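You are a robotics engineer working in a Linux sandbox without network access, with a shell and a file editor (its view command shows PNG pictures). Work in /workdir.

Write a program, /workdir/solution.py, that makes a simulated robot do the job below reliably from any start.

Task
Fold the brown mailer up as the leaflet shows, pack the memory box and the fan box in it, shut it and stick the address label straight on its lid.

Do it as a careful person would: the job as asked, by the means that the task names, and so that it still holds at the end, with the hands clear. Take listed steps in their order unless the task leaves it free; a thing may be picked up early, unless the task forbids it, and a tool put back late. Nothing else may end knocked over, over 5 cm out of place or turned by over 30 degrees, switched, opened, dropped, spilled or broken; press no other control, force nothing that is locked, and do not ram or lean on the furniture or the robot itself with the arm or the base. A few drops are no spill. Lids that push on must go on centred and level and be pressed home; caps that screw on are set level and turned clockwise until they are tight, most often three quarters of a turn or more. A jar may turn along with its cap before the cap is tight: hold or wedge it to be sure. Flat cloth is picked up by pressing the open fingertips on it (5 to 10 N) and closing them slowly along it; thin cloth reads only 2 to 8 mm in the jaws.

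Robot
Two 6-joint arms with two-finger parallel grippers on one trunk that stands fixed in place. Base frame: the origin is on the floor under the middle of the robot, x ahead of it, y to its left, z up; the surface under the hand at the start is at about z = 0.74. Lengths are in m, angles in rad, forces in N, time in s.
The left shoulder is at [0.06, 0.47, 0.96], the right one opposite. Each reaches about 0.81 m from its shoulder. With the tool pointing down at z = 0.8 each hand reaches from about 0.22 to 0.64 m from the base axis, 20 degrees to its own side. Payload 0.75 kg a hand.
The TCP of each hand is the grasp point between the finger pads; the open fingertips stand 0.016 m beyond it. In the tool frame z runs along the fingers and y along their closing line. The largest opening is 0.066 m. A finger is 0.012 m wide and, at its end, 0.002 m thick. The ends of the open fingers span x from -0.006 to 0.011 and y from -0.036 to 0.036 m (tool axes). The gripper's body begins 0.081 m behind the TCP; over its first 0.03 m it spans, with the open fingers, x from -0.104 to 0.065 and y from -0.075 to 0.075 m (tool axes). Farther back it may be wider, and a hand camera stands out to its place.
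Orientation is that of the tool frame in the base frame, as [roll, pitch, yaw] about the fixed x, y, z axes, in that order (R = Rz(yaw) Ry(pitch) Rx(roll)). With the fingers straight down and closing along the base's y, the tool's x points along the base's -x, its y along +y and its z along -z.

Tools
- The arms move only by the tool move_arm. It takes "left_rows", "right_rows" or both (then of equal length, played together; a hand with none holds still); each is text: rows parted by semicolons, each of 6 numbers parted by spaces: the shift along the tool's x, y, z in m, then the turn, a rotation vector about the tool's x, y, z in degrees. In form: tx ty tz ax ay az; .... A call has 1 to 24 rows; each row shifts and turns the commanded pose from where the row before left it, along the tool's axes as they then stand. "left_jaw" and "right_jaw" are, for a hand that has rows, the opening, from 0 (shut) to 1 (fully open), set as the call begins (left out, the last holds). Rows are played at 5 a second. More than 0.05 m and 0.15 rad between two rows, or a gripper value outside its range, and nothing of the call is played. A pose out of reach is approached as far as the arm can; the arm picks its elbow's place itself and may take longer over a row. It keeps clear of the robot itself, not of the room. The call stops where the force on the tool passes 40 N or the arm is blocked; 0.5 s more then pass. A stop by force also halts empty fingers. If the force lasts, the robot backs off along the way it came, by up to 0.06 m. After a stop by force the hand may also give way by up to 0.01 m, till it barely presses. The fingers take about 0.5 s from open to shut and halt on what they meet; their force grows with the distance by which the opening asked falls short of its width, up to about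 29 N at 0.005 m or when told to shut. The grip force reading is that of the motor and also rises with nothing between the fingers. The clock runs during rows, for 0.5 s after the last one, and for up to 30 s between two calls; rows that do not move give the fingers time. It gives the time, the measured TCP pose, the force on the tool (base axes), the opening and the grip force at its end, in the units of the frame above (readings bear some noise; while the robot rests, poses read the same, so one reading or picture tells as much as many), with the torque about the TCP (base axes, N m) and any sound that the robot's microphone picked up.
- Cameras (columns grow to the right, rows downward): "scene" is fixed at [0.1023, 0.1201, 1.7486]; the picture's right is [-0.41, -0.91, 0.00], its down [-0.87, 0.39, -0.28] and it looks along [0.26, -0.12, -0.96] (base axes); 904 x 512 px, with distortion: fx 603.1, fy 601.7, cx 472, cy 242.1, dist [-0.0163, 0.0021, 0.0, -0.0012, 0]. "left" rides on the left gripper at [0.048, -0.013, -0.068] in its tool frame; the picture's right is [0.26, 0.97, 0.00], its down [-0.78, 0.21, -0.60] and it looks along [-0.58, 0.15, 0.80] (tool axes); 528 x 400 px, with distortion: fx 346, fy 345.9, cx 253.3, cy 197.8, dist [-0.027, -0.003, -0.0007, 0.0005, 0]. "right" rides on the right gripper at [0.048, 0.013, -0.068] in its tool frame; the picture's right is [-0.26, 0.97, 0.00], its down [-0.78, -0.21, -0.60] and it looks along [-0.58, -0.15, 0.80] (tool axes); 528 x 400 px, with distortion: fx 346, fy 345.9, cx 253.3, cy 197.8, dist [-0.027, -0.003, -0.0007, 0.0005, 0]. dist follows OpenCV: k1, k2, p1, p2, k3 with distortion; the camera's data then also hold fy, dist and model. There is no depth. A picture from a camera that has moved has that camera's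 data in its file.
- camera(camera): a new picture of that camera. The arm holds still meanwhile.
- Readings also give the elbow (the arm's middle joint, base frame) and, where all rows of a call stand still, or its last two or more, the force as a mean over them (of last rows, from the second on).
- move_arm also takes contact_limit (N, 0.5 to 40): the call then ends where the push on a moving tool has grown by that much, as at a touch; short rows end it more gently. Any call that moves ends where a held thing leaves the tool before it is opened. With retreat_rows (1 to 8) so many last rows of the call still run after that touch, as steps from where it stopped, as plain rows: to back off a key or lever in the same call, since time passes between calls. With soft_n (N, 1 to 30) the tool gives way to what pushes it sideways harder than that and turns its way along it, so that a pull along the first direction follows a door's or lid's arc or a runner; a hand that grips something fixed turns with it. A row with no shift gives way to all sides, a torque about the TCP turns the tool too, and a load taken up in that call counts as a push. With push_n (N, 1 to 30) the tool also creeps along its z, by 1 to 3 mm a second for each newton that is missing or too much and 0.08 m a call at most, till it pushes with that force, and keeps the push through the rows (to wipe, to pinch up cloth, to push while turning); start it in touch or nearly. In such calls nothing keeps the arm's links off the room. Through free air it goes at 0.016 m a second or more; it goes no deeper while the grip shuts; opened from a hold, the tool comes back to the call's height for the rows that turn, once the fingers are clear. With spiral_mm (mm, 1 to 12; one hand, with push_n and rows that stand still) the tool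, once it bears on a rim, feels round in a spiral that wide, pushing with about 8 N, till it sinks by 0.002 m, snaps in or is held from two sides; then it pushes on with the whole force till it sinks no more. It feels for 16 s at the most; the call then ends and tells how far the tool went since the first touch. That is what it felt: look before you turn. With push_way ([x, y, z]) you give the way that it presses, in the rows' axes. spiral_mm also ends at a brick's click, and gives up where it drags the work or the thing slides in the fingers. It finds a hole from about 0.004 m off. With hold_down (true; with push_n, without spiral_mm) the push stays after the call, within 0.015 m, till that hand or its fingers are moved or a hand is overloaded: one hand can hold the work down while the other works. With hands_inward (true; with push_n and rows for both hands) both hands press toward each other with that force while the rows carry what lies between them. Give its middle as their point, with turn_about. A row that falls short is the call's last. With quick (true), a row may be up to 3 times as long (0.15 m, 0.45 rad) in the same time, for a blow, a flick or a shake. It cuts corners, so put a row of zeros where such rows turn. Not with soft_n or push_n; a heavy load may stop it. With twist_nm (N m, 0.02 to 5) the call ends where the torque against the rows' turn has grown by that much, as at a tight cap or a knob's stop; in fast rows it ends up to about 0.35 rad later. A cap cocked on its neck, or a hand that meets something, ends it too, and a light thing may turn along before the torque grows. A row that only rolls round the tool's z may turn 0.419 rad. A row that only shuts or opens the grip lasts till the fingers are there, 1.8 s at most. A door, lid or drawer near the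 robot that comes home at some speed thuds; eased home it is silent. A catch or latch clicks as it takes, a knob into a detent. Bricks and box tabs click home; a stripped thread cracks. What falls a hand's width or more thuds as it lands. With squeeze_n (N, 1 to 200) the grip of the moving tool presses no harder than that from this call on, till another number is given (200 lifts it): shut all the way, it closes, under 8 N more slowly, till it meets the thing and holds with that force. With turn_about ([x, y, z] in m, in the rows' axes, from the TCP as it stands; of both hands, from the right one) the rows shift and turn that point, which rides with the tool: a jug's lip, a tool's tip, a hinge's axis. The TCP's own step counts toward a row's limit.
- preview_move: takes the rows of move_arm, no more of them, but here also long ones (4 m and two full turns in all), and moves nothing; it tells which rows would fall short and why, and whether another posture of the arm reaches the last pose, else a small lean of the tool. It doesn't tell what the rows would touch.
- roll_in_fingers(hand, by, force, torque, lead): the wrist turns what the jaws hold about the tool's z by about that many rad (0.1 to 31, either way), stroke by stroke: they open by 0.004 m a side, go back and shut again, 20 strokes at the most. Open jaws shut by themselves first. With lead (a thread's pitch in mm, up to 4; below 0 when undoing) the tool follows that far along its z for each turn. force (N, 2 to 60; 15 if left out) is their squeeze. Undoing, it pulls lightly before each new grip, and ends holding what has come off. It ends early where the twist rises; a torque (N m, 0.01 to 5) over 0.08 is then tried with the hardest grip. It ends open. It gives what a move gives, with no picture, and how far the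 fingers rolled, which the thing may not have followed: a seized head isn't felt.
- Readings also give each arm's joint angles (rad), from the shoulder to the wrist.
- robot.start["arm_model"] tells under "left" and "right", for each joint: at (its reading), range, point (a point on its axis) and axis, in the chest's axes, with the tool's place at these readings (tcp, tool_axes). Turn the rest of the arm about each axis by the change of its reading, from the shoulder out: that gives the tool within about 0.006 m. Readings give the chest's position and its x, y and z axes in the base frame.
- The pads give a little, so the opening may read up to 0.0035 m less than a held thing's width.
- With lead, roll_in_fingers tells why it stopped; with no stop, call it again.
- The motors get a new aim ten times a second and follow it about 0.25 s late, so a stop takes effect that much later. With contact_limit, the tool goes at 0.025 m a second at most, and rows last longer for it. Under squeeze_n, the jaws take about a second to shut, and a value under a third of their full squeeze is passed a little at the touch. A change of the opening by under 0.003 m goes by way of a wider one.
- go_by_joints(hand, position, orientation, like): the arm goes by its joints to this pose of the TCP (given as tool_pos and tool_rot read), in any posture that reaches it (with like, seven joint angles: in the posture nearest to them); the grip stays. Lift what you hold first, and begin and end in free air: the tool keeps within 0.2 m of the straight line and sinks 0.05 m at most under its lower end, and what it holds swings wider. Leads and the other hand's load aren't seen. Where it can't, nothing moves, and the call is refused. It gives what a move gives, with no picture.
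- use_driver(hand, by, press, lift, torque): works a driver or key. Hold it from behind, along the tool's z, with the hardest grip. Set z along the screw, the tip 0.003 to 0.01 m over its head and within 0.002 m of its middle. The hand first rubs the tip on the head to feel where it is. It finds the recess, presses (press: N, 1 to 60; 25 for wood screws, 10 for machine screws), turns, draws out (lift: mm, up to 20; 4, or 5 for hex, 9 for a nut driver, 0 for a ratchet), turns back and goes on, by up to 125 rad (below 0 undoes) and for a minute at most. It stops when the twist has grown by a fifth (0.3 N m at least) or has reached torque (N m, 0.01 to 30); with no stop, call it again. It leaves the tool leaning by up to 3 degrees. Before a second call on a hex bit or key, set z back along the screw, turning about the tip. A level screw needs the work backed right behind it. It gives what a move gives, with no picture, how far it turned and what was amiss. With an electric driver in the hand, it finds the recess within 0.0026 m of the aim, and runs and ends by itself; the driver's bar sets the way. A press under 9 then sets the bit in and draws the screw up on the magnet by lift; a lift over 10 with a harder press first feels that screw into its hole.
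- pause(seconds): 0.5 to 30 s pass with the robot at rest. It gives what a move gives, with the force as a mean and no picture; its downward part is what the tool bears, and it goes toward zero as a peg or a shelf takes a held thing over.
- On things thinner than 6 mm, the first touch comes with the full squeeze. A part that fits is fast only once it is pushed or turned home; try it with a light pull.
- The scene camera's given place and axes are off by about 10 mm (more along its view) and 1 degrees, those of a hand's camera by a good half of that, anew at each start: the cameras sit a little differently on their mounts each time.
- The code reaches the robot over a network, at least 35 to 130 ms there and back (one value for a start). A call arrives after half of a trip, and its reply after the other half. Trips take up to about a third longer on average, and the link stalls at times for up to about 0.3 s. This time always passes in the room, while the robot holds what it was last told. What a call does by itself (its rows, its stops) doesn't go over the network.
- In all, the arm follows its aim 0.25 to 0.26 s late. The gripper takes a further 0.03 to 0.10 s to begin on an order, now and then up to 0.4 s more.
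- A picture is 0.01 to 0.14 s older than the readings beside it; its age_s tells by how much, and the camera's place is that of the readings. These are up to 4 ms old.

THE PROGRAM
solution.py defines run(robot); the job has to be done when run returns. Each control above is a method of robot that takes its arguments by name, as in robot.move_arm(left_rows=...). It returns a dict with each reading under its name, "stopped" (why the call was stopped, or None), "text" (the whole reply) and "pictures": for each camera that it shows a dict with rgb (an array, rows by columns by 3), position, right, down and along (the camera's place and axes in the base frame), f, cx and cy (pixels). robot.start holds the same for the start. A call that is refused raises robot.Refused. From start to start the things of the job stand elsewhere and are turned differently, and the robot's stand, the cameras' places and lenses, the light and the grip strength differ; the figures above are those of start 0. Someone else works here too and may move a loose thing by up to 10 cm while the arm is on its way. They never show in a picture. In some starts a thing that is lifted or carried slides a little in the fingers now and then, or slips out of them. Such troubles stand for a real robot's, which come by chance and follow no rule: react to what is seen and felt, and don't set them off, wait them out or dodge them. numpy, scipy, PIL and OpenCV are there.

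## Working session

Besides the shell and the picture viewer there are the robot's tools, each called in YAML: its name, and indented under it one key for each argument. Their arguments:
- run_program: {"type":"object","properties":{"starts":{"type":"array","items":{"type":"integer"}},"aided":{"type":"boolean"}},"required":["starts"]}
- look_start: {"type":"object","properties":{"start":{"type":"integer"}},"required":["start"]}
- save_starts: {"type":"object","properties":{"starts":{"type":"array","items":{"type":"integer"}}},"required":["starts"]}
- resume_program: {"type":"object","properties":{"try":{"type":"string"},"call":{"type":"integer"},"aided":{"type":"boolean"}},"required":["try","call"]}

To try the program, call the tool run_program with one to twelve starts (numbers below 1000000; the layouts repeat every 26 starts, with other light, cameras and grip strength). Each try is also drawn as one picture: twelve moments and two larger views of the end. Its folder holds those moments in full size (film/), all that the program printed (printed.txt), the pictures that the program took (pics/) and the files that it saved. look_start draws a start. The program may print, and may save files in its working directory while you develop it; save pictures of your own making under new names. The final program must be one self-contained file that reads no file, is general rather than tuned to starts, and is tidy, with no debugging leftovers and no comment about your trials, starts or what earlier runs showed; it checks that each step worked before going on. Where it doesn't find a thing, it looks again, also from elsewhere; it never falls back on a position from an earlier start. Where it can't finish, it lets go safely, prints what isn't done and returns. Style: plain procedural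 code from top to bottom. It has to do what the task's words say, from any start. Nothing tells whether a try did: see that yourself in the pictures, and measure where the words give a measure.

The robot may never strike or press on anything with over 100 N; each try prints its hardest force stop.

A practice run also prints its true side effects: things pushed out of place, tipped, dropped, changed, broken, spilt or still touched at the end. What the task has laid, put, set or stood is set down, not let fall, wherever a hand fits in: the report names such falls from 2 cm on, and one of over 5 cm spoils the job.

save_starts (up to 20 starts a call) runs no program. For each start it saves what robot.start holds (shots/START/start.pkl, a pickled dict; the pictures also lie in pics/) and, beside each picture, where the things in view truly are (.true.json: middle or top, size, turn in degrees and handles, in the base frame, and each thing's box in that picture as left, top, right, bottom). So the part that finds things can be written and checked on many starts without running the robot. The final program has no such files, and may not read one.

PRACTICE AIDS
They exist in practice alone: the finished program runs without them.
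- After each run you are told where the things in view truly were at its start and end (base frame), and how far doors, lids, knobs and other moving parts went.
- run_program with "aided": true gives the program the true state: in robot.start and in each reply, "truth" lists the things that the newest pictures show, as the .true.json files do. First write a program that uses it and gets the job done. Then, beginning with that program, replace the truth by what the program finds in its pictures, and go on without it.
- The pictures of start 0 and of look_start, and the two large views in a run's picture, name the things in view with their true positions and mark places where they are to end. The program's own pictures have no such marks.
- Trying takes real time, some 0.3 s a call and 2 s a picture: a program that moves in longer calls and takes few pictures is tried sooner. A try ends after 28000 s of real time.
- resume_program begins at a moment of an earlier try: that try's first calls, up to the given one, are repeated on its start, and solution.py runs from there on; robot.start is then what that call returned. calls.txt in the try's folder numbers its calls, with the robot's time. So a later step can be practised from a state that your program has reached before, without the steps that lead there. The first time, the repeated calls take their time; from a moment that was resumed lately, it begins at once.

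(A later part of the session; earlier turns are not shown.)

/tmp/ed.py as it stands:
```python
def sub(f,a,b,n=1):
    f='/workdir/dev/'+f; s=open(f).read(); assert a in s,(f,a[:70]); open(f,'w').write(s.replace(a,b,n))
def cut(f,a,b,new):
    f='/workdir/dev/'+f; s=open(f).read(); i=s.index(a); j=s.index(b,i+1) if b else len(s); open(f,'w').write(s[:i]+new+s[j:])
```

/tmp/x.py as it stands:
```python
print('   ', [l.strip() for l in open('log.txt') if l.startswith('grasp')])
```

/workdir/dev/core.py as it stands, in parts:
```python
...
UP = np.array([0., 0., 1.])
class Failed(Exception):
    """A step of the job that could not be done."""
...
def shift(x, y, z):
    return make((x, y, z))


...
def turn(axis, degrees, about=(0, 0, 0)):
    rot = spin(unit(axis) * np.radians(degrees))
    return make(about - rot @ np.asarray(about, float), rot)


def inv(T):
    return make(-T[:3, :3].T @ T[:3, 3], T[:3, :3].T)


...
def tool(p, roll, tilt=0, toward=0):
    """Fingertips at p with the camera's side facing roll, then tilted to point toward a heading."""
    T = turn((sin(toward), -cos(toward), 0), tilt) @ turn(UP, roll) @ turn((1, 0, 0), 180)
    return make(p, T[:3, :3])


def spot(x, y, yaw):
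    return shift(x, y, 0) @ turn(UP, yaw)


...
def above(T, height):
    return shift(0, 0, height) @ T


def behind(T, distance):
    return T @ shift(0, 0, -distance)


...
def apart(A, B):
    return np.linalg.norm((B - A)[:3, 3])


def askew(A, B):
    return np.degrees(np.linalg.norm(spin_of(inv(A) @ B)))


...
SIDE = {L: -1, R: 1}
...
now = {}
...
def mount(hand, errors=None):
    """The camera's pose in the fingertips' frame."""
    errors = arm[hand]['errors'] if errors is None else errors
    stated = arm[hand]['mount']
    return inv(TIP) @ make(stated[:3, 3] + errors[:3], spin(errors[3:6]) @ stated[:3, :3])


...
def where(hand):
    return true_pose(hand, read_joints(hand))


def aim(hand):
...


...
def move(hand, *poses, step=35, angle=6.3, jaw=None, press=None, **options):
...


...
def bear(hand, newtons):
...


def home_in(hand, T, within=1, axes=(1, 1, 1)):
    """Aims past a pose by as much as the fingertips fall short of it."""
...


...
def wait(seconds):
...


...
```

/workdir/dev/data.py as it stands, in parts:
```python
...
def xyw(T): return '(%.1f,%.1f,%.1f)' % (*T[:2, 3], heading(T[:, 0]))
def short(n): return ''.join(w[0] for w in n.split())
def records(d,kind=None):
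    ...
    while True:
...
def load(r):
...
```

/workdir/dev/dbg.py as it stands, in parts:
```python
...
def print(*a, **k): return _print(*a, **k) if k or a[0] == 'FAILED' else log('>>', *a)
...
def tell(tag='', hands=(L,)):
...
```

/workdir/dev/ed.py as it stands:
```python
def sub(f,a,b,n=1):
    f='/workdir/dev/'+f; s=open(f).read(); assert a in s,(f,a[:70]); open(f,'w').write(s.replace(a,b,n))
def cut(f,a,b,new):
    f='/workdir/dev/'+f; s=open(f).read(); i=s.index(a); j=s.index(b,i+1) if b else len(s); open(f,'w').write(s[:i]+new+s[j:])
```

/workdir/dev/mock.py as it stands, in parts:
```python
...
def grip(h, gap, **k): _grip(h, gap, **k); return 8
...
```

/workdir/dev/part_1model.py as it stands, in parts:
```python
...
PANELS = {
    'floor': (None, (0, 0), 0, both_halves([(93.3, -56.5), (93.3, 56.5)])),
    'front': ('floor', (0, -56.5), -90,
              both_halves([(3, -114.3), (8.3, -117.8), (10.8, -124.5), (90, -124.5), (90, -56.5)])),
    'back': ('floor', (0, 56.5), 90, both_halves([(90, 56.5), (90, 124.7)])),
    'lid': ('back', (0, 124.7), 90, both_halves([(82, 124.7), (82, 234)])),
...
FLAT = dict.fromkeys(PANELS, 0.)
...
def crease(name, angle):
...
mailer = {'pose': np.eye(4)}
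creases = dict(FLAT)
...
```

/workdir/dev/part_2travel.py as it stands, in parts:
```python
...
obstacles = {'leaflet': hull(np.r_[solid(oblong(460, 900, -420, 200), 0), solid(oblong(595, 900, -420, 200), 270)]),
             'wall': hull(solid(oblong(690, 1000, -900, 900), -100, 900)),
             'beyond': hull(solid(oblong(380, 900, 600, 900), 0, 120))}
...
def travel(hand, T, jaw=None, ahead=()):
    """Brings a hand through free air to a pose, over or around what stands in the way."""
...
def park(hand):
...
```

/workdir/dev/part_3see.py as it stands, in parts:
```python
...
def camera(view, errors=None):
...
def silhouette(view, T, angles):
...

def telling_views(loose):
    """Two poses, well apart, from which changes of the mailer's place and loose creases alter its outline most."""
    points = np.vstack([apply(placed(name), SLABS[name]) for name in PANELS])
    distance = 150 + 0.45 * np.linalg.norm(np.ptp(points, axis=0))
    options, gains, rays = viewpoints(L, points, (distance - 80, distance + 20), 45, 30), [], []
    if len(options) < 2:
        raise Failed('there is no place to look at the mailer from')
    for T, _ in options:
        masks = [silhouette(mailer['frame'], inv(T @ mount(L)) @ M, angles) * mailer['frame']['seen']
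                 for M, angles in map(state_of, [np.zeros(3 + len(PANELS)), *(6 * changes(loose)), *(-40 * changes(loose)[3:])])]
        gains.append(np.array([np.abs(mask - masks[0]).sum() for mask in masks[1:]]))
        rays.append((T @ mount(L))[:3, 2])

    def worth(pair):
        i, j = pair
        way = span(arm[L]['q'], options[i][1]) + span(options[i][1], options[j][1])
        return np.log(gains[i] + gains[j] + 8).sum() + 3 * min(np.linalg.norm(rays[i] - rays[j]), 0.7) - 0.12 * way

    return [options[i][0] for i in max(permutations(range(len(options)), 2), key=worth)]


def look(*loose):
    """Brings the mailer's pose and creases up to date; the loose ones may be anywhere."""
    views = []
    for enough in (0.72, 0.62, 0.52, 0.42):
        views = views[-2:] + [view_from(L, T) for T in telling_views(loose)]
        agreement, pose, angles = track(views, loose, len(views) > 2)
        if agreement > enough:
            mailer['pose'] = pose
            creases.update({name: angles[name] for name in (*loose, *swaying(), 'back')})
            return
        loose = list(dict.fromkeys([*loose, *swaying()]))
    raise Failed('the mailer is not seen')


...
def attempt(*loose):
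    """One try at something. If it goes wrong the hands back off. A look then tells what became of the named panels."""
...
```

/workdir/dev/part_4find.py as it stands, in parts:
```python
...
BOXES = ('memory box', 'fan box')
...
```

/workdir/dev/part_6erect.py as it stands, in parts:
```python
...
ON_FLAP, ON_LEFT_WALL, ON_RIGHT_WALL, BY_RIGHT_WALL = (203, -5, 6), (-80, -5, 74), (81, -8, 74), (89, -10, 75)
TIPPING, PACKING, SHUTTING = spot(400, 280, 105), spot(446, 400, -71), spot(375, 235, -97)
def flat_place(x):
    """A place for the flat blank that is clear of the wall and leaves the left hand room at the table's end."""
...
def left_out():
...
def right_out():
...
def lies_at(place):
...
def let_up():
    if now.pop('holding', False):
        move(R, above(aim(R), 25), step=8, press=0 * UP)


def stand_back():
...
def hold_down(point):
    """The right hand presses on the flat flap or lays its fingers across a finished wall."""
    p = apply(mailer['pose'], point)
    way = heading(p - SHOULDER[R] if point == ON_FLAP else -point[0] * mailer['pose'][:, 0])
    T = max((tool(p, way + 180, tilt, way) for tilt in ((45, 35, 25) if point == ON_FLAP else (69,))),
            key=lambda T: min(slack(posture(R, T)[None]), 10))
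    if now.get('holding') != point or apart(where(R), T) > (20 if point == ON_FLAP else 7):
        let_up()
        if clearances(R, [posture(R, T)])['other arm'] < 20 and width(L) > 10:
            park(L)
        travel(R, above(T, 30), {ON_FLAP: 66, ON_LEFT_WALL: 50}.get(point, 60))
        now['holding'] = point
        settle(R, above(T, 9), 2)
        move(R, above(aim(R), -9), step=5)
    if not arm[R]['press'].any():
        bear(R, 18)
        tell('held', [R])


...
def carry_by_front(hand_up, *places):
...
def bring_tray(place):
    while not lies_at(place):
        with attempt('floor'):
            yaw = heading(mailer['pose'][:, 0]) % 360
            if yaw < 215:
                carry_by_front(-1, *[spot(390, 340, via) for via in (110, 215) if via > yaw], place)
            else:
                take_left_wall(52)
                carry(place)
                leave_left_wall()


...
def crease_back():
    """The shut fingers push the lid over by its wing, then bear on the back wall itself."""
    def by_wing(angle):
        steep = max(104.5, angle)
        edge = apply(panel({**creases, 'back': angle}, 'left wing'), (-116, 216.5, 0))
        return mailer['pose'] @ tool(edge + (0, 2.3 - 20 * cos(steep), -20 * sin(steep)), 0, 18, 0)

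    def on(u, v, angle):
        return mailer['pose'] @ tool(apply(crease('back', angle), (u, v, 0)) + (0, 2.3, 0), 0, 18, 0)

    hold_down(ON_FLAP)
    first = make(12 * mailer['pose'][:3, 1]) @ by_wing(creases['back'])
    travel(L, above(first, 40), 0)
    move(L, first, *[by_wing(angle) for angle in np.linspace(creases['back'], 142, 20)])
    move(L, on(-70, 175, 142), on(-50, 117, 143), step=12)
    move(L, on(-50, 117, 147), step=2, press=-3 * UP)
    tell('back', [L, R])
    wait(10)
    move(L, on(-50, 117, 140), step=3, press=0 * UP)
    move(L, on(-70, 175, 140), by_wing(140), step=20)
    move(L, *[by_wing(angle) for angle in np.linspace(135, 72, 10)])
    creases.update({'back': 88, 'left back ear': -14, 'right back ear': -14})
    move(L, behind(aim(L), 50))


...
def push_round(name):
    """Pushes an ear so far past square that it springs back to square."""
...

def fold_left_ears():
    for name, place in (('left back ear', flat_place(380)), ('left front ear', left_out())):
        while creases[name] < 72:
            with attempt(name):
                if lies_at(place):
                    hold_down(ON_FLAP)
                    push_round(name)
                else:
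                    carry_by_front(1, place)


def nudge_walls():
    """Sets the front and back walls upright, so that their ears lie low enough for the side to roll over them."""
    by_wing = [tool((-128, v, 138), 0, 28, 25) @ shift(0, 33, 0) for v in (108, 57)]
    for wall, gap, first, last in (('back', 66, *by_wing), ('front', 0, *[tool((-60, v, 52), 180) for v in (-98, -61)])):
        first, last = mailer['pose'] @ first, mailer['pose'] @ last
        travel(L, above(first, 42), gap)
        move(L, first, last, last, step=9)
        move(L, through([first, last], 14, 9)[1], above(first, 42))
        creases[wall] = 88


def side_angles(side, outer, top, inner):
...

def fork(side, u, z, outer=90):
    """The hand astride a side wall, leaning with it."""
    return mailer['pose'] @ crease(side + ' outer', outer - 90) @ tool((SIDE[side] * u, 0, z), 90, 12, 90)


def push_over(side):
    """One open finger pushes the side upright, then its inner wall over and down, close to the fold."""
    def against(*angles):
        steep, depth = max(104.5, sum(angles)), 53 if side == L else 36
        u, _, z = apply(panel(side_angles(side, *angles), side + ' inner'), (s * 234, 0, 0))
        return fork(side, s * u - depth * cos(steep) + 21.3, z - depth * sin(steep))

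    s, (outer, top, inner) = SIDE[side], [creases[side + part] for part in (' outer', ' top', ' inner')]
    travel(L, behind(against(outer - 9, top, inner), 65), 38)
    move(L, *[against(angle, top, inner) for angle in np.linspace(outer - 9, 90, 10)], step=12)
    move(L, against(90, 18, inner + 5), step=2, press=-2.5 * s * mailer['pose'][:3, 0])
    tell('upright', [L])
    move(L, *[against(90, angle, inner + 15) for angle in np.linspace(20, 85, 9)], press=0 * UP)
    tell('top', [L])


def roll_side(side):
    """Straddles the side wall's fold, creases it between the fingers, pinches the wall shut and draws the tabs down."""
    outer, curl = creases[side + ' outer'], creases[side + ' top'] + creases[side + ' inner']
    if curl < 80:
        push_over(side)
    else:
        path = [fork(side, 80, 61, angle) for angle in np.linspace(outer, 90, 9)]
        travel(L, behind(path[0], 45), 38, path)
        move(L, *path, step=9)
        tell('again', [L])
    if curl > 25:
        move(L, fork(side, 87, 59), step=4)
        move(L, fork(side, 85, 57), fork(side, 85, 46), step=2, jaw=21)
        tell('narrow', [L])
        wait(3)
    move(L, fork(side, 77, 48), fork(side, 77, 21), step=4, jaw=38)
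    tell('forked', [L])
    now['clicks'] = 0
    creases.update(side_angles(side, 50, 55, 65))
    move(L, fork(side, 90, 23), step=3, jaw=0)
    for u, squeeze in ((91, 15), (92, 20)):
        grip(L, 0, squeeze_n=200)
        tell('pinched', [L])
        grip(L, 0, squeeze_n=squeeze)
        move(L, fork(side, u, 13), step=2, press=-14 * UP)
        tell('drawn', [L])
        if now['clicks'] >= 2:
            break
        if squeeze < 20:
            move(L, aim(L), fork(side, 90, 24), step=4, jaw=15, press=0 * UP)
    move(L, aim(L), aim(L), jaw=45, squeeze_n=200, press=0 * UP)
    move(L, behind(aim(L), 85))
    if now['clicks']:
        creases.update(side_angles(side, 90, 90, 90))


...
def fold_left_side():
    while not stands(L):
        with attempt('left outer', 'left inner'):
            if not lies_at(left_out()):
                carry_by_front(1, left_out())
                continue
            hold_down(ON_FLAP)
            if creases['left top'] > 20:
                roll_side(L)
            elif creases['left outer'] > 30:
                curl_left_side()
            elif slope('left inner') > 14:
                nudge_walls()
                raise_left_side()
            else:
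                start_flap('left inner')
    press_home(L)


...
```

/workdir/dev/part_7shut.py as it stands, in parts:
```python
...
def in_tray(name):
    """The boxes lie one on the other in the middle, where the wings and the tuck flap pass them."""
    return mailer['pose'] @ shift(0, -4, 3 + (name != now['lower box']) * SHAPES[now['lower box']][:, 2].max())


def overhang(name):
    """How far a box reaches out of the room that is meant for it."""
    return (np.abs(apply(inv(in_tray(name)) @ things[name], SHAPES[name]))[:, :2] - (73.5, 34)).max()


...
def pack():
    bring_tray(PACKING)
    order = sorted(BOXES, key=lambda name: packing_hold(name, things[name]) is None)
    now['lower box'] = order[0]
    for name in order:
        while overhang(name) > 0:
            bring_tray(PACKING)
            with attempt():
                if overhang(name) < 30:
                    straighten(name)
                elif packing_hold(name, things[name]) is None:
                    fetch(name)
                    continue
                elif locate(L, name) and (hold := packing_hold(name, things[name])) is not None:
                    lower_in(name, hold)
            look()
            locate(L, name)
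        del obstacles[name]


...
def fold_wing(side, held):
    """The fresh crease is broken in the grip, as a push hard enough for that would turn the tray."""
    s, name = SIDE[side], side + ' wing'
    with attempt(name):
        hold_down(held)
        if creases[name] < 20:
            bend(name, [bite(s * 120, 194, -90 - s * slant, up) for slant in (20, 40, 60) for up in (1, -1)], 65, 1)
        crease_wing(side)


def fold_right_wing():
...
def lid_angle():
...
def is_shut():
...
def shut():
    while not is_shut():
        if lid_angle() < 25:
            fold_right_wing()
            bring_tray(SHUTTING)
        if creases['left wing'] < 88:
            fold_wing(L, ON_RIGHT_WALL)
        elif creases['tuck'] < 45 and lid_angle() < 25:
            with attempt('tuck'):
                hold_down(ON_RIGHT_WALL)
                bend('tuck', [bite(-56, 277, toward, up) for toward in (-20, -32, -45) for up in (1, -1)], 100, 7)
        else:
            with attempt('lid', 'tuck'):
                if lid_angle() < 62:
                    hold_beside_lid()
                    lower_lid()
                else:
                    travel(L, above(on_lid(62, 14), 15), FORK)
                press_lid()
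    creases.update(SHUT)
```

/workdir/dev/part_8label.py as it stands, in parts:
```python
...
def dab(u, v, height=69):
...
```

```bash
cd /workdir && cat dev/part_8label.py dev/part_9run.py; cat dev/b dev/m; cat dev/mock.py | head -70 | cut -c1-220
```

```text
# ---------------------------------------------------------------- the label

LABELLING, LABEL_PLACE = spot(388, 168, -68), shift(19.6, 0, 70)


def push_to_labelling():
    """Pushes the shut mailer into the right hand's reach. It runs a little ahead of the fingers and turns less."""
    fingers, last = tool((-101, -14, 25), 180, 25, 0), LABELLING @ spot(-9, 5, 3)
    while mailer['pose'][1, 3] > LABELLING[1, 3] + 20:
        with attempt('floor'):
            stand_back()
            travel(L, mailer['pose'] @ shift(-15, 0, 0) @ fingers, 66)
            move(L, *[T @ fingers for T in through([mailer['pose'], mailer['pose'], last], 6, 2)], step=6)
            move(L, behind(aim(L), 40))
            mailer['pose'] = LABELLING


def at_label_end(fingers, pitch, lift, gap):
    """The lower finger under the label's free end, which it has bent up by the angle lift."""
    end = things['feeder'] @ shift(5, -33 - 24 * cos(lift), 75 + 24 * sin(lift))
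    return end @ turn((-1, 0, 0), pitch) @ shift(0, 11, gap / 2) @ fingers


def peeling(fingers, pitch, last):
    """The poses with which the hand gets under the label's end, bends it up, and draws the label off."""
    under = at_label_end(fingers, pitch, -5, 36)
    ahead = make(-15 * things['feeder'][:3, 1]) @ under
    return ([above(ahead, 27), ahead, under],
            [at_label_end(fingers, pitch, lift, 36) for lift in np.linspace(5, pitch - 5, 7)],
            [things['feeder'] @ shift(5, v, 75) @ turn((-1, 0, 0), angle) @ shift(0, -46 - v, 1.5) @ fingers
             for angle, v in np.linspace((pitch, -33), (last, 62), 16)])


def over_lid(fingers, height):
    """The hand at this height over the lid, with the label's far end lying at the lid's back edge."""
    return (mailer['pose'] @ shift(21, 57 - np.sqrt(100 ** 2 - height ** 2), 70 + height)
            @ turn((-1, 0, 0), max(18, 26 - height / 5)) @ fingers)


def peel_label():
    """Peels the label off by its free end; tells how the fingers stand to it."""
    def margin(way):
        courses = through(sum(peeling(*way), []), 8, 3), [over_lid(way[0], height) for height in (50, 5)]
        return min(*[ease(R, poses, 36, ['feeder', 'other arm', *PANELS]) for poses in courses], 10)

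    stances = [shift(0, 0, -1.5) @ bite(0, 0, toward, hand_up) for toward in (120, 133, 106, 94) for hand_up in (1, -1)]
    fingers, pitch, last = max(((stance, *angles) for angles in product((55, 60, 65), (36, 52))
                                for stance in stances), key=margin)
    (over, ahead, under), lifting, drawing = peeling(fingers, pitch, last)
    log('peel', heading(fingers[:, 2]), pitch, last, margin((fingers, pitch, last)))
    travel(R, over, 36, through([over, ahead, under, *lifting, *drawing], 8, 3))
    move(R, ahead, step=6)
    settle(R, under, 1.5)
    move(R, *lifting)
    for gap in (26, 16, 7):
        move(R, at_label_end(fingers, pitch, pitch - 5, gap), step=3, jaw=gap)
    grip(R, 0)
    tell('label gripped', [R])
    move(R, *drawing, above(drawing[-1], 25), step=4)
    arm[R]['load'] = apply(inv(fingers), skin((-43, 33), (0, 100), (-25, 0)))
    return fingers


def dab(u, v, height=69):
    return mailer['pose'] @ LABEL_PLACE @ tool((u, v, height - 70), 180, 25, 0)


def see_label(*poses):
    """Finds the label near one of these poses."""
    for _ in range(3):
        view = view_of(L, apply(poses[0], solid(oblong(-60, 60, -80, 80), 0)), (220, 270), 12)
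        score, seen = max((search([view], 'label', pose, 25, 24) for pose in poses), key=lambda found: found[0])
        seen_thing('label', score, seen, [view], poses[0])
        if score > LOOKS['label'][1]:
            return level(seen)
    raise Failed('the label is not seen')


def lay_label(fingers):
    """Lowers the label onto the lid, far end first; the left hand holds it there while the right one lets go."""
    hover, place = above(over_lid(fingers, 50), 22), mailer['pose'] @ LABEL_PLACE
    travel(R, above(hover, 25))
    arm[R]['load'] = np.zeros((0, 3))
    settle(R, hover)
    seen = see_label(*[place @ shift(0, -30, 72) @ turn((-1, 0, 0), droop) @ shift(0, 42, 0) for droop in (32, 26, 38, 20)])
    righting = level(place @ shift(0, 7, 0)) @ inv(seen) @ make((where(R) - hover)[:3, 3] * (1, 1, 0))
    travel(L, behind(dab(0, 20), 90), 0)
    settle(R, righting @ above(hover, -10))
    righting = aim(R) @ inv(above(hover, -10))
    tell('hover', [R])
    move(R, *[righting @ over_lid(fingers, height) for height in (50, 40, 30, 20, 10, 5)], step=3)
    tell('laid', [R])
    move(L, dab(0, 20, 80))
    move(L, dab(0, 20), step=4)
    bear(L, 6)
    grip(R, 14)
    move(R, make(-24 * mailer['pose'][:3, 1] + 3 * UP) @ aim(R), step=3)
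    move(R, above(aim(R), 40))
    tell('let go', [L, R])
    move(L, dab(0, 20, 82), step=5, press=0 * UP)


def press_label():
    """Dabs the label down all over; rubbing would drag the mailer along."""
    for u, count in ((0, 8), (-26, 4), (26, 4)):
        for v in np.linspace(48, -46, count):
            move(L, dab(u, v, 80))
            move(L, *[dab(u, v)] * 3, step=5, press=-6 * UP)
            move(L, dab(u, v, 80), step=7, press=0 * UP)
        tell('dabbed', [L])


def stick_label():
    stuck = False
    while not stuck:
        with attempt():
            if locate(R, 'feeder'):
                lay_label(peel_label())
                stuck = True
    park(R)
    press_label()
    look('lid')
    seen = see_label(mailer['pose'] @ LABEL_PLACE)
    if askew(seen, mailer['pose']) > 6 or not is_shut():
        raise Failed('the label lies askew or the lid has come up')


# ---------------------------------------------------------------- the job

STEPS = [(find_mailer, 'find the mailer'),
         (find_things, 'find the boxes and the label'),
         (make_room, 'make room for folding'),
         (fold_front, 'fold the front wall'),
         (fold_back, 'fold the back wall'),
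         (fold_left_ears, 'fold the left ears'),
         (fold_left_side, 'fold the left side'),
         (fold_right_ears, 'fold the right ears'),
         (fold_right_side, 'fold the right side'),
         (fold_right_wing, 'fold the right wing'),
         (pack, 'pack the boxes'),
         (shut, 'shut the lid'),
         (push_to_labelling, 'bring the mailer to the label'),
         (stick_label, 'stick the label on')]


def run(robot):
    begin(robot)
    for done, (step, _) in enumerate(STEPS):
        now['tries'] = 12
        try:
            step()
        except (Failed, robot.Refused) as trouble:
            print('Stopped: %s. Not done: %s.' % (trouble, '; '.join(text for _, text in STEPS[done:])))
            for hand in arm:
                take_over(hand)
                back_off(hand)
            break
    for hand in arm:
        with suppress(Failed, robot.Refused):
            park(hand)
#!/bin/bash
# b <last step|-> [rundir:mark ...]: builds solution.py for practice
cd /workdir; cat dev/core.py dev/part_*.py dev/dbg.py > solution.py; [ -f dev/extra.py ] && cat dev/extra.py >> solution.py; echo "LAST = '$1'" >> solution.py; shift
python3 - "$@" >> solution.py <<'P'
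import sys,glob,base64,zlib,pickle,os
print('STATE = []')
for a in sys.argv[1:]:
    d,m=a.split(':'); f=sorted(glob.glob(f'runs/{d}/state_{m}.pkl'),key=len)[0]; b=open(f,'rb').read(); print('STATE.append(',base64.b64encode(zlib.compress(b)),')')
    ck=pickle.loads(b)[1]['clock']; rows=[l.split() for l in open(os.path.dirname(f)+'/calls.txt')]; rows=[r for r in rows if r[0].isdigit()]
    print(f,'clock',ck,min([r for r in rows if 'pause' in ' '.join(r)],key=lambda r:abs(float(r[1])-ck))[:3],file=sys.stderr)
P
python3 -c "import ast;ast.parse(open('solution.py').read())"; date +%T
#!/bin/bash
# m "<layouts>" flags
cd /workdir; L=$1; shift; [ "$L" = all ] && L=$(seq 0 25)
for s in $L; do echo $s; done | OMP_NUM_THREADS=1 OPENBLAS_NUM_THREADS=1 xargs -P2 -I{} python3 dev/mock.py {} "$@" | sed 's/mock ok \[\]//; s/ s [0-9]* pics cpu/\//' | cut -c1-420 > /tmp/mock.txt; head -54 /tmp/mock.txt
# dry run: an ideal robot in an ideal world. mock.py start [V: draw pictures of the blank for the calibration] 
import sys, pickle, json, runpy, os, time, inspect, numpy as np, cv2
from scipy.spatial.transform import Rotation as Rot
s = int(sys.argv[1]); VIS = 'V' in sys.argv
G = runpy.run_path('/workdir/solution.py')['run'].__globals__; globals().update({k: v for k, v in G.items() if not k.startswith('__') and k != 's'})
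TT = {}
for c in ['scene', 'left', 'right']:
    for t in json.load(open(f'/workdir/shots/{s}/pics/000_{c}.true.json'))['things']: TT[t['name']] = t
tp = lambda n: spot(TT[n]['centre'][0] * 1000, TT[n]['centre'][1] * 1000, TT[n]['yaw'])
LEAF = json.load(open('/workdir/dev/leaflets.json')) if os.path.exists('/workdir/dev/leaflets.json') else {}
class Robot:
    class Refused(Exception): pass
    def __init__(self):
        self.start = pickle.load(open(f'/workdir/shots/{s}/start.pkl', 'rb')); self.r = {k: v for k, v in self.start.items() if k not in ('arm_model', 'pictures')}; self.n = 0
    def move_arm(self, **k):
        r = self.r = dict(self.r)
        for h in ('left', 'right'):
            if h + '_rows' not in k: continue
            T = make(np.array(r[h + '_tool_pos']) * 1000 - [0, 0, 740], Rot.from_euler('xyz', r[h + '_tool_rot']).as_matrix()); q = np.delete(r[h + '_joint angles'], 2)
            rows = k[h + '_rows'].split(';')
            for row in rows:
                v = np.array(row.split(), float); assert np.linalg.norm(v[:3]) < .05 and np.linalg.norm(v[3:]) < 8.59, v
                T = T @ make(v[:3] * 1000, spin(np.radians(v[3:]))); q0 = q; q = backward(h, T, q)
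                if abs(q - q0).max() > .45: print('JUMP', h, np.degrees(q0).round(), np.degrees(q).round())
            r[h + '_tool_pos'] = list((T[:3, 3] + [0, 0, 740]) / 1000); r[h + '_tool_rot'] = list(Rot.from_matrix(T[:3, :3]).as_euler('xyz')); r[h + '_joint angles'] = list(np.insert(q, 2, 0))
            if h + '_jaw' in k: r[h + '_width'] = max(k[h + '_jaw'] * .066, now.get('thick', 0) / 1000)
        r['clock'] += .5 + .2 * len(rows); r['heard'] = 'click, click' if k.get('squeeze_n') == 15 else None
        return r
    def go_by_joints(self, hand, position, orientation, like):
        if 'W' in sys.argv and like[5] * self.r[hand + '_joint angles'][5] < 0: told['flip'] = told.get('flip', '') + ' %s%.0f' % (inspect.stack()[5].function[:7], np.degrees(like[3]))
        r = self.r = dict(self.r); r[hand + '_tool_pos'] = position; r[hand + '_tool_rot'] = orientation; r[hand + '_joint angles'] = like; return r
    def pause(self, seconds): self.r['clock'] += seconds; return self.r
    def camera(self, camera):
        self.n += 1; h = camera; p = dict(self.start['pictures'][h]); C = read_pose(h) @ arm[h]['mount']
        p.update(position=(C[:3, 3] + [0, 0, 740]) / 1000, right=C[:3, 0], down=C[:3, 1], along=C[:3, 2], dist=np.zeros(5))
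        if VIS:
            v = G['_develop'](h, p); m = silhouette(v, inv(G['camera'](v, ERR[h])) @ tp('brown mailer'), FLAT)[..., None]; p['rgb'] = np.uint8(m * (160, 130, 100) + (1 - m) * 120)
        return dict(pictures={h: p})
ERR = {h: np.random.default_rng(s + len(h)).normal(size=17) * SPREAD for h in arm}
print = _print
os.makedirs(f'/tmp/m{s}', exist_ok=True); os.chdir(f'/tmp/m{s}'); open('log.txt', 'w')
r = Robot(); G['MOCK'] = True
def calibrate():
    mailer.update(pose=tp('brown mailer'), brown=1.2); park(R); park(L); v = picture(L); return [dict(v, over=tool((0, 0, 400), 0))] * 4
if not VIS: G['calibrate'] = calibrate
_match = match; G['match'] = lambda v, n, *a: (1, spot(*json.load(open('/workdir/dev/tables.json'))[str(s)], 0)) if n == 'table' else _match(v, n, *a)
def fake_search(views, name, near, reach, swing=180):
    if name in things or name == 'label': return 1, (near if reach < 200 else things[name])
    return 1, tp(TNAME.get(name, name))
G.update(search=fake_search, find_leaflet=lambda v: (1, spot(*LEAF[str(s)])), track=lambda *a: (1, mailer['pose'], dict(creases)), where=aim, confirm=lambda *a: True, in_hand=lambda *a: True)
if 'F' in sys.argv: G['look'] = lambda *a: None
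_grip = grip
def grip(h, gap, **k): _grip(h, gap, **k); return 8
G['grip'] = grip
_play = play; told = {}
def play(joints, *a, **k):
    for h, Q in joints.items():
        gap = (a[0] or {}).get(h, width(h)) if a else width(h)
        c = {n: round(float(v)) for n, v in clearances(h, Q[::-2], gap).items() if v < (-3.6 if n == 'table' else (0 if 'P' in sys.argv else -99) if n in PANELS else -99 if n in BOXES and 'B' not in sys.argv else 3)}
        d = max(np.linalg.norm(apply(true_pose(h, q), (0, 0, -217)) - SHOULDER[h]) for q in Q)
        if d > 580: c['wrist'] = -round(d)
        if min((Q - LOW).min(), (HIGH - Q).min()) < float(os.environ.get('QM', 2.6)) / 57.3: c['q%d' % np.minimum(Q - LOW, HIGH - Q).min(0).argmin()] = round(np.degrees(min((Q - LOW).min(), (HIGH - Q).min())))
        if 'Y' in sys.argv and h == L:
            P = np.vstack([arm_points(h, q, gap) for q in Q]); P = P[(P[:, 2] < 125) & (P[:, 0] > 400)]; c.pop('beyond', 0)
            if len(P) and P[:, 1].max() > 590: p = P[P[:, 1].argmax()].round(); c['Y'] = -float(p[1] + p[0] / 1e3 + p[2] / 1e6).__round__(6)
        if c and 'calibrate' not in [f.function for f in inspect.stack()[1:7]] and c.get('other arm', -99) < float(os.environ.get('OA', -20)):
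            key = h[0] + ':' + '<'.join([f.function for f in inspect.stack()[1:9] if f.function not in ('move', 'run', '<module>', 'travel', 'until', '<lambda>', 'grip', 'settle', 'bear')][:2]); o = told.setdefault(key, 
            for n, v in c.items(): o[n] = min(v, o.get(n, 999))
    return _play(joints, *a, **k)
G['play'] = play
```

```bash
cd /workdir && sed -n '/MARK pack/,$p' runs/071_start133/log.txt | cut -c1-150 | tail -27; cat > /tmp/r.py <<'E'
import pickle,glob,os,sys
sys.path.insert(0,'/workdir/dev')
from data import *
for d in sorted(glob.glob('/workdir/runs/071*')+glob.glob('/workdir/runs/068*')):
    f=d+'/state_pack.pkl'
    if not os.path.exists(f): continue
    T=pickle.load(open(f,'rb'))[1]['T']; P=lambda n:spot(T[n]['centre'][0]*1000,T[n]['centre'][1]*1000,T[n]['yaw'])
    print(d[-3:],*[xyw(inv(P('brown mailer'))@P(n)) for n in BOXES],end=' | ')
E
python3 /tmp/r.py
```

```text
  #651 held r(89,-8,76)e(-1,2,0)F(-5,1,21)w60.9 t=57
#658 look 0.87 0.8s moved (1.2,1.0,0.8) err (-0.4,-0.1,-0.4)t0 l=-0/-1 
  #660 (10,75,33) l(-21,33,180)e(-1,1,2)F(4,10,2)w49.4 l=13 t=72
  #661 (16,92,36) l(-21,20,164)e(-1,1,3)F(1,8,3)w49.6 l=16 t=89
  #662 (28,104,42) l(-21,-0,141)e(-1,-0,3)F(2,6,2)w49.8 l=32 t=99
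  #665 (45,112,42) l(-19,-12,115)e(2,1,5)F(1,0,6)w50.6 l=44 t=111
  #668 (55,113,42) l(-19,-17,102)e(3,0,4)F(1,-2,5)w50.2 l=54
  #670 (65,109,42) l(-19,-26,89)e(1,-1,1)F(-1,1,5)w50.6 l=64
  #671 on lid l(-19,-29,92)e(1,-0,2)F(-3,-6,3)w49.8 t=100
  #673 down l(-19,-33,84)e(1,2,9)F(1,-3,26)w47.4 l=83 t=94
#682 look 0.84 0.9s moved (-1.3,-1.3,0.5) err (0.2,-0.3,0.1)t0 l=82/83 t=87/94 lw=90/95 rw=90/101 
MARK shut 683 clock 1398 cpu 63 pics 90
#695 look 0.83 0.7s moved (-3.2,-1.7,-4.2) err (-0.6,1.4,0.4)t0 l=82/83 lw=90/95 rw=90/96 
MARK push_to_labelling 696 clock 1425 cpu 64 pics 92
  #700 seen feeder 0.77 (362.0,-248.7,-84.5) err (1.7,-3.1,0.1) z75 t0
peel 119.99999999999999 55 36 10
  #710 label gripped r(390,-187,89)e(1,3,3)F(3,-2,9)w3.7 b=88
  #720 seen label 0.68 off(-5.0,8.0,0.5) err (-0.3,1.5,-0.2) z120 t33
  #724 hover r(26,-35,131)e(1,0,-5)F(-4,4,-5)w0.4 label(19.8,6.5,1.0)z106 t33
  #725 laid r(24,-47,80)e(-1,1,1)F(5,-5,4)w0.4 M(-1,-3,-0)t0 l=94 t=85 label(20.8,3.1,-0.0)z76 t2
  #731 let go l(20,19,72)e(0,-1,3)F(2,1,12)w0.3 r(24,-71,120)e(-1,1,-2)F(-6,6,-6)w14.4 label(19.9,0.2,-0.0)z70 t2
  #759 dabbed l(18,-49,80)e(-1,-3,-0)F(-0,0,-4)w0.3 label(20.2,1.1,-0.0)z69 t2
  #771 dabbed l(-9,-48,80)e(-3,-2,0)F(-0,0,-5)w0.3 label(21.2,0.8,-0.0)z69 t2
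  #783 dabbed l(43,-47,81)e(-2,-1,1)F(0,-0,-4)w0.3 M(1,-3,-0)t0 label(20.2,1.1,-0.0)z69 t2
#789 look 0.78 1.2s moved (0.4,-2.1,-0.1) err (-0.8,0.5,0.3)t0 l=86/94 t=89/85 lw=90/94 
  #792 seen label 0.83 off(1.0,1.0,-0.5) err (-0.4,0.5,-0.2) z69 t2
MARK stick_label 793 clock 1572 cpu 68 pics 97
110 (-1.0,-0.1,2.0) (0.3,-2.0,1.0) | 112 (3.7,2.5,1.0) (2.3,-1.7,1.0) | t79 (3.0,0.3,1.0) (3.4,-3.7,1.0) | t85 (0.9,1.1,-1.0) (1.2,-1.9,1.0) | t91 (-0.2,1.0,1.0) (1.5,-2.8,-1.0) | t92 (-1.0,-0.1,1.0) (1.5,-3.8,2.0) | t93 (2.0,0.2,-0.0) (0.2,-2.0,1.0) | t96 (0.0,0.0,2.0) (-0.3,-5.1,1.0) | t97 (-1.0,-0.1,-0.0) (0.2,-2.0,-0.0) | 133 (4.1,-0.3,1.0) (1.0,-3.5,1.0) | 134 (-0.7,-8.2,1.0) (2.5,1.2,2.0) | 135 (0.3,0.9,0.0) (0.5,-4.4,1.0) | 138 (0.3,0.9,0.0) (-2.6,-4.4,0.0) | 139 (3.2,-3.1,1.0) (-0.4,5.4,1.0) | 146 (-0.3,-7.3,-0.0) (2.5,1.3,-0.0) | 147 (0.9,-0.3,-1.0) (1.8,-3.8,1.0) | 150 (0.6,-1.3,0.0) (1.2,-5.7,0.0) | 152 (-1.5,1.7,0.0) (-0.7,-1.9,0.0) | 153 (3.2,-0.1,-1.0) (1.0,2.8,180.0) | 
```

```bash
cd /workdir/dev
cat > _e.py <<'E'
from ed import *
f='part_6erect.py'
sub(f,"""        move(R, above(aim(R), 25), step=8, press=0 * UP)
""","""        move(R, above(aim(R), 11), step=4, press=0 * UP)
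        move(R, above(behind(aim(R), 30), 5))
""")
sub(f,"travel(R, above(T, 30), {ON_FLAP","travel(R, above(behind(T, 30), 14), {ON_FLAP")
sub(f,"        bear(R, 18)\n","        bear(R, 25 if point == ON_FLAP else 18)\n")
sub(f,"            if yaw < 215:\n","            if yaw < 215 or creases['left wing'] > 20:\n")
sub(f,"""    tell('back', [L, R])
""","""    home_in(L, on(-50, 117, 147), 4, (1, 0, 0))
    tell('back', [L, R])
""")
cut(f,"def fold_left_ears():","def nudge_walls():",'''def fold_ear(name, held):
    """If the push has shifted the whole mailer, the ear is taken to be still flat."""
    before = mailer['pose']
    with attempt(name):
        hold_down(held)
        push_round(name)
    if apart(before, mailer['pose']) > 10:
        creases[name] = min(creases[name], 0)
        let_up()


def lay_out(place):
    while not lies_at(place):
        with attempt('floor'):
            carry_by_front(1, place)


def fold_left_ears():
    for name, place in (('left back ear', flat_place(380)), ('left front ear', left_out())):
        while creases[name] < 72:
            lay_out(place)
            fold_ear(name, ON_FLAP)


''')
sub(f,"""            with attempt(name):
                hold_down(ON_LEFT_WALL)
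                push_round(name)
""","""            fold_ear(name, ON_LEFT_WALL)
""")
sub(f,"""        with attempt('left outer', 'left inner'):
            if not lies_at(left_out()):
                carry_by_front(1, left_out())
                continue
""","""        lay_out(left_out())
        with attempt('left outer', 'left inner'):
""")
cut(f,"def fork(side","def push_over",'''def fork(side, u, z, outer=90, lean=0):
    """The hand astride a side wall, leaning outward with it and by so much more."""
    return (mailer['pose'] @ crease(side + ' outer', outer - 90) @ shift(SIDE[side] * u, 0, z)
            @ turn((0, SIDE[side], 0), lean) @ tool((0, 0, 0), 90, 12, 90))


''')
sub(f,'''def roll_side(side):''','''def push_upright(side):
    """For a side that has sprung open again: one finger pushes its outer wall while the other stays over the curled one."""
    outer = creases[side + ' outer']
    path = [fork(side, 72, 66, outer, 18), *[fork(side, 65, 68, angle, 18) for angle in np.linspace(outer, 90, 9)]]
    travel(L, behind(path[0], 45), 66, path)
    move(L, *path, fork(side, 76, 64, 90, 18), step=7)
    tell('again', [L])
    grip(L, 38)


def roll_side(side):''')
cut(f,"    outer, curl = creases[side","    if curl > 25:",'''    curl = creases[side + ' top'] + creases[side + ' inner']
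    if curl < 80:
        push_over(side)
    else:
        push_upright(side)
''')
sub(f,"((91, 15), (92, 20)):","((91, 15), (92, 20), (92, 27)):")
sub(f,"if squeeze < 20:","if squeeze < 27:")
f='part_7shut.py'
sub(f,"shift(0, -4, 3 +","shift(-1, -4, 3 +")
sub(f,"SHAPES[name]))[:, :2] - (73.5, 34)).max()","SHAPES[name])[:, :2] - (0, 5)) - (73, 39)).max()")
sub(f,"""            bring_tray(PACKING)
            with attempt():""","""            if overhang(name) >= 30:
                bring_tray(PACKING)
            with attempt():""")
sub(f,"""        if lid_angle() < 25:
            fold_right_wing()
            bring_tray(SHUTTING)
""","""        if lid_angle() < 25:
            fold_right_wing()
            if creases['left wing'] < 20 or apart(mailer['pose'], SHUTTING) > 45:
                bring_tray(SHUTTING)
""")
f='part_8label.py'
sub(f,'''def see_label(''','''def press_shut():
    """Bears on the front of the lid for a while; tells whether it has gone all the way down."""
    travel(L, dab(-20, -42, 110), 0)
    move(L, dab(-20, -42, 66), step=4)
    bear(L, 8)
    wait(6)
    tell('shut', [L])
    down = where(L)[2, 3] < 75
    move(L, dab(-20, -42, 100), step=5, press=0 * UP)
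    return down


def see_label(''')
sub(f,"""    stuck = False
""","""    press_shut()
    stuck = False
""")
sub(f,"""    look('lid')
""","""    down = press_shut()
    look('lid')
""")
sub(f,"""    if askew(seen, mailer['pose']) > 6 or not is_shut():
        raise Failed('the label lies askew or the lid has come up')""","""    if askew(seen, mailer['pose']) > 6:
        raise Failed('the label lies askew')
    if not (down and is_shut()):
        raise Failed('the lid does not stay down')""")
E
python3 _e.py && cd .. && dev/b - && tail -12 dev/mock.py | cut -c1-250; cat > /tmp/x.py <<'E'
for side,place,held in ((L,left_out(),ON_FLAP),(R,right_out(),ON_LEFT_WALL)):
    creases.update(FLAT); creases.update(front=85,back=88); creases.update({n:88 for n in PANELS if 'ear' in n and (side==R or 'left' in n)})
    if side==R: creases.update(side_angles(L,90,90,90))
    for outer in (42,55):
        creases.update(side_angles(side,outer,55,45)); mailer['pose']=place; now['tries']=9
        park(L); stand_back(); hold_down(held); push_upright(side); move(L, fork(side, 87, 59), step=4); move(L,behind(aim(L),80))
E
```

```text
03:42:13
    for n in set(SHAPES) & set(obstacles):
        d = outside(P, obstacles[n]).min()
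        if d < 10 and things[n][2, 3] < 1: told.setdefault('SWEPT ' + inspect.stack()[2].function, {})[n] = round(d)
def carry(*p): swept(*p); _carry(*p)
def drag(p): swept(p); told['drag'] = round(apart(p, mailer['pose'])); _drag(p)
_set = set_down
def set_down(h, n, hold, p): told['sets'] = told.get('sets', '') + h[0] + n[0] + '%d,%d,%.0f ' % (*p[:2, 3], heading(p[:, 0])); _set(h, n, hold, p)
if 'DY' in os.environ: _lo = left_out; G['left_out'] = lambda: _lo() @ turn(UP, float(os.environ['DY']))
G.update(carry=carry, drag=drag, set_down=set_down)
try: G['run'](r); print(s, 'mock ok', [l[:70] for l in open('log.txt') if l.startswith(('>>', 'NO'))][:4], round(r.r['clock']), 's', r.n, 'pics cpu %.0f' % time.process_time(), str(told).replace("'", ''))
except Exception as e: print(s, repr(e), str(told).replace("'", ''), list(dict.fromkeys(l[:90].strip() for l in open('log.txt') if l.startswith(('>>', 'NO'))))[:3] if isinstance(e, Failed) else open('log.txt').read()[-400:])
if 'X' in sys.argv: exec(open('/tmp/x.py').read())
```

```bash
cd /workdir && sed -i '1i told.clear()' /tmp/x.py && cat >> /tmp/x.py <<'E'
creases.update(side_angles(R,90,90,90)); creases.update({'left wing':95,'right wing':95,'tuck':55}); mailer['pose']=SHUTTING@spot(30,50,10); bring_tray(SHUTTING)
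print('X',str(told).replace("'",''), [l[:70] for l in open('log.txt') if l.startswith(('>>', 'NO'))][:4])
E
dev/m "0 2 5 22 25 9" F X
```

```text
2  929/ 12 {sets: lm550,75,-60 lm355,120,-90 lm441,399,-71 rf370,30,90 lf441,399,-71 }
X {} []
0  940/ 16 {sets: rf475,-45,90 rm310,30,90 lm441,399,-71 rf310,30,90 lf441,399,-71 , drag: 67}
X {l:push_upright: {beyond: 2}} []
5  912/ 15 {drag: 30, l:push_round<fold_ear: {beyond: 0}, sets: rm310,30,90 lm441,399,-71 rf310,30,90 lf441,399,-71 , r:take_box<bring_box: {feeder: 2}}
X {l:push_upright: {beyond: 1}} []
22  910/ 15 {sets: rm310,15,150 lm441,399,-71 rf310,30,90 lf441,399,-71 , drag: 9}
X {l:push_upright: {beyond: 2}} []
25  910/ 13 {drag: 30, sets: rm310,30,90 lm441,399,-71 rf310,30,90 lf441,399,-71 }
X {l:push_upright: {beyond: 1}} []
9  911/ 14 {sets: lf340,0,30 lf441,399,-71 rm310,30,-90 lm441,399,-71 , drag: 42, r:take_box<bring_box: {feeder: 1}}
X {} []
```

```bash
cd /workdir && cat > /tmp/r.py <<'E'
import sys,glob; sys.path.insert(0,'/workdir/dev')
from data import *
import inspect
src=open('/workdir/dev/part_3see.py').read(); src=src[src.index('def telling_views'):src.index('def look(')]
for d in sorted(glob.glob('/workdir/runs/071*'))[:5]:
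    st=pickle.load(open(d+'/state_fold_back.pkl','rb')); obstacles.update(st[5])
    for r in records(d,'track'):
        n=r['loose'][0] if r['loose'] else ''
        if 'ear' not in n or r['creases'][n]<80: continue
        V=load(r); mailer['frame']=F=st[2]['frame']
        def gain(Cs): return int(sum((np.abs(silhouette(F,inv(C)@mailer['pose'],creases)-silhouette(F,inv(C)@mailer['pose'],{**creases,n:0}))*F['seen']).sum() for C in Cs))
        out=[gain([camera(v) for v in V])]
        exec(src.replace('-40','-56')); out.append(gain([T@mount(L) for T in telling_views([n])]))
        print(short(n),out,end=' ')
    print()
E
python3 /tmp/r.py
```

```text
lbe [148, 205] lfe [7, 43] 
lbe [107, 154] lfe [78, 31] rbe [103, 108] rbe [196, 52] rfe [215, 199] 
lbe [169, 105] lbe [251, 188] lfe [50, 75] rbe [114, 48] rfe [128, 247] 
lbe [179, 81] lfe [16, 30] rbe [31, 92] rfe [122, 180] 
lbe [160, 168] lfe [20, 57] rbe [124, 110] rfe [262, 230] 
```

```bash
cd /workdir && sed -i 's/(-40 \* changes(loose)/(-56 * changes(loose)/' dev/part_3see.py && cat > dev/mk.py <<'E'
# mk.py rundir lastmark call : makes state_at<call>.pkl from the look that ended at that call
import sys; sys.path.insert(0,'/workdir/dev')
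from data import *
d='/workdir/runs/'+sys.argv[1]; c=int(sys.argv[3]); a,n,m,cr,th,ob=pickle.load(open(d+'/state_%s.pkl'%sys.argv[2],'rb'))
r=[r for r in records(d,'track') if r['calls']==c][0]
n.update(reply=r['views'][-1]['reply'],calls=c,T=r['T'],clock=float([l.split() for l in open(d+'/calls.txt') if l.split()[0]==str(c)][0][1]))
m['pose']=r['found'][1]; cr=dict(r['creases'],**{k:r['found'][2][k] for k in r['loose']})
pickle.dump((r['arm'],n,m,cr,r['things'],ob),open(d+'/state_at%d.pkl'%c,'wb')); print(n['clock'],n.get('holding'),{short(k):round(v) for k,v in cr.items()})
E
python3 dev/mk.py 071_start155 fold_left_ears 390 && dev/b fold_left_side 071_start155:at390
```

```text
780.5 (203, -5, 6) {'f': 82, 'b': 84, 'l': 0, 't': 0, 'lfe': 90, 'lbe': 90, 'lo': 50, 'lt': 55, 'li': 53, 'lw': 0, 'rfe': -7, 'rbe': -14, 'ro': 0, 'rt': 0, 'ri': 0, 'rw': 0}
03:43:24runs/071_start155/state_at390.pkl clock 780.5 ['389', '780.4', 's']
```

resume_program:
  try: "071_start155"
  call: 390
  aided: true

```text
start 155: the program ran to its end; ended at 1088 s after 168 calls; force stops 0; side effects: mailer right inner is still touched; picture: runs/072_start155/film.png
truly, at the start (base frame, m): brown mailer middle [0.404, 0.244, 0.741], turned -95.0 degrees; memory box middle [0.479, -0.156, 0.748], turned 93.0 degrees; brown mailer inside top [0.408, 0.244, 0.743], turned -95.0 degrees; fan box middle [0.366, -0.147, 0.751], turned 158.0 degrees; address label middle [0.395, -0.305, 0.815], turned -93.0 degrees; brown mailer front wall middle [0.314, 0.251, 0.741], turned to 0.0 degrees (shut 90.0, open 0.0); brown mailer right outer wall middle [0.393, 0.117, 0.741], turned to -0.0 degrees (shut 90.0, open 0.0); brown mailer right inner wall middle [0.387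, 0.043, 0.741], turned to 0.0 degrees (shut 90.0, open 0.0); brown mailer back wall middle [0.494, 0.237, 0.741], turned to -0.0 degrees (shut 90.0, open 0.0); brown mailer right wall top middle [0.39, 0.08, 0.741], turned to 0.0 degrees (shut 90.0, open 0.0); label feeder middle [0.42, -0.306, 0.777], turned -93.0 degrees; brown mailer right back ear middle [0.483, 0.122, 0.741], turned to 0.0 degrees (shut 90.0, open 0.0); brown mailer left front ear middle [0.325, 0.366, 0.741], turned to -0.0 degrees (shut 90.0, open 0.0); brown mailer left outer wall middle [0.414, 0.371, 0.741], turned to -0.0 degrees (shut 90.0, open 0.0); brown mailer left back ear middle [0.502, 0.351, 0.741], turned to 0.0 degrees (shut 90.0, open 0.0); brown mailer left wall top middle [0.417, 0.408, 0.741], turned to 0.0 degrees (shut 90.0, open 0.0)
truly, at the end (base frame, m): brown mailer middle [0.408, 0.252, 0.742], turned -121.0 degrees; memory box middle [0.479, -0.156, 0.748], turned 93.0 degrees; brown mailer inside top [0.412, 0.25, 0.743], turned -121.0 degrees; fan box middle [0.366, -0.147, 0.751], turned 158.0 degrees; address label middle [0.395, -0.305, 0.815], turned -93.0 degrees; brown mailer right inner wall middle [0.305, 0.079, 0.741], turned to 0.3 degrees (shut 90.0, open 0.0); brown mailer right wall top middle [0.324, 0.11, 0.741], turned to -0.3 degrees (shut 90.0, open 0.0); brown mailer right outer wall middle [0.343, 0.142, 0.742], turned to -0.0 degrees (shut 90.0, open 0.0); brown mailer right front ear middle [0.295, 0.186, 0.773], turned to -4.0 degrees (shut 90.0, open 0.0); brown mailer right back ear middle [0.404, 0.121, 0.773], turned to -4.9 degrees (shut 90.0, open 0.0); brown mailer right lid wing middle [0.417, 0.122, 0.863], turned to 0.6 degrees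 (shut 90.0, open 0.0); brown mailer front wall middle [0.356, 0.283, 0.775], turned to 81.4 degrees (shut 90.0, open 0.0); brown mailer back wall middle [0.461, 0.22, 0.775], turned to 81.4 degrees (shut 90.0, open 0.0); brown mailer lid middle [0.472, 0.213, 0.863], turned to 0.1 degrees (shut 90.0, open 0.0); brown mailer tuck flap middle [0.483, 0.207, 0.947], turned to 0.2 degrees (shut 90.0, open 0.0); brown mailer left back ear middle [0.487, 0.312, 0.778], turned to 86.1 degrees (shut 90.0, open 0.0)
truly, parts that move: brown mailer front wall turns from 90 (shut) to 0 (open) degrees: 0 at the start, 0 to 143.9 on the way, 81.4 at the end; brown mailer right outer wall turns from 90 (shut) to 0 (open) degrees: -0 at the start, -3.3 to 2 on the way, -0 at the end; brown mailer right inner wall turns from 90 (shut) to 0 (open) degrees: 0 at the start, 0 to 2.7 on the way, 0.3 at the end; brown mailer back wall turns from 90 (shut) to 0 (open) degrees: -0 at the start, -0.1 to 143.9 on the way, 81.4 at the end; brown mailer right wall top turns from 90 (shut) to 0 (open) degrees: 0 at the start, -0.6 to 1.9 on the way, -0.3 at the end; brown mailer right back ear turns from 90 (shut) to 0 (open) degrees: 0 at the start, -17 to 0.9 on the way, -4.9 at the end; brown mailer left front ear turns from 90 (shut) to 0 (open) degrees: -0 at the start, -16.2 to 138.6 on the way, 82 at the end; brown mailer left outer wall turns from 90 (shut) to 0 (open) degrees: -0 at the start, -0.2 to 90.4 on the way, 51.6 at the end
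FAILED fold_left_side
```

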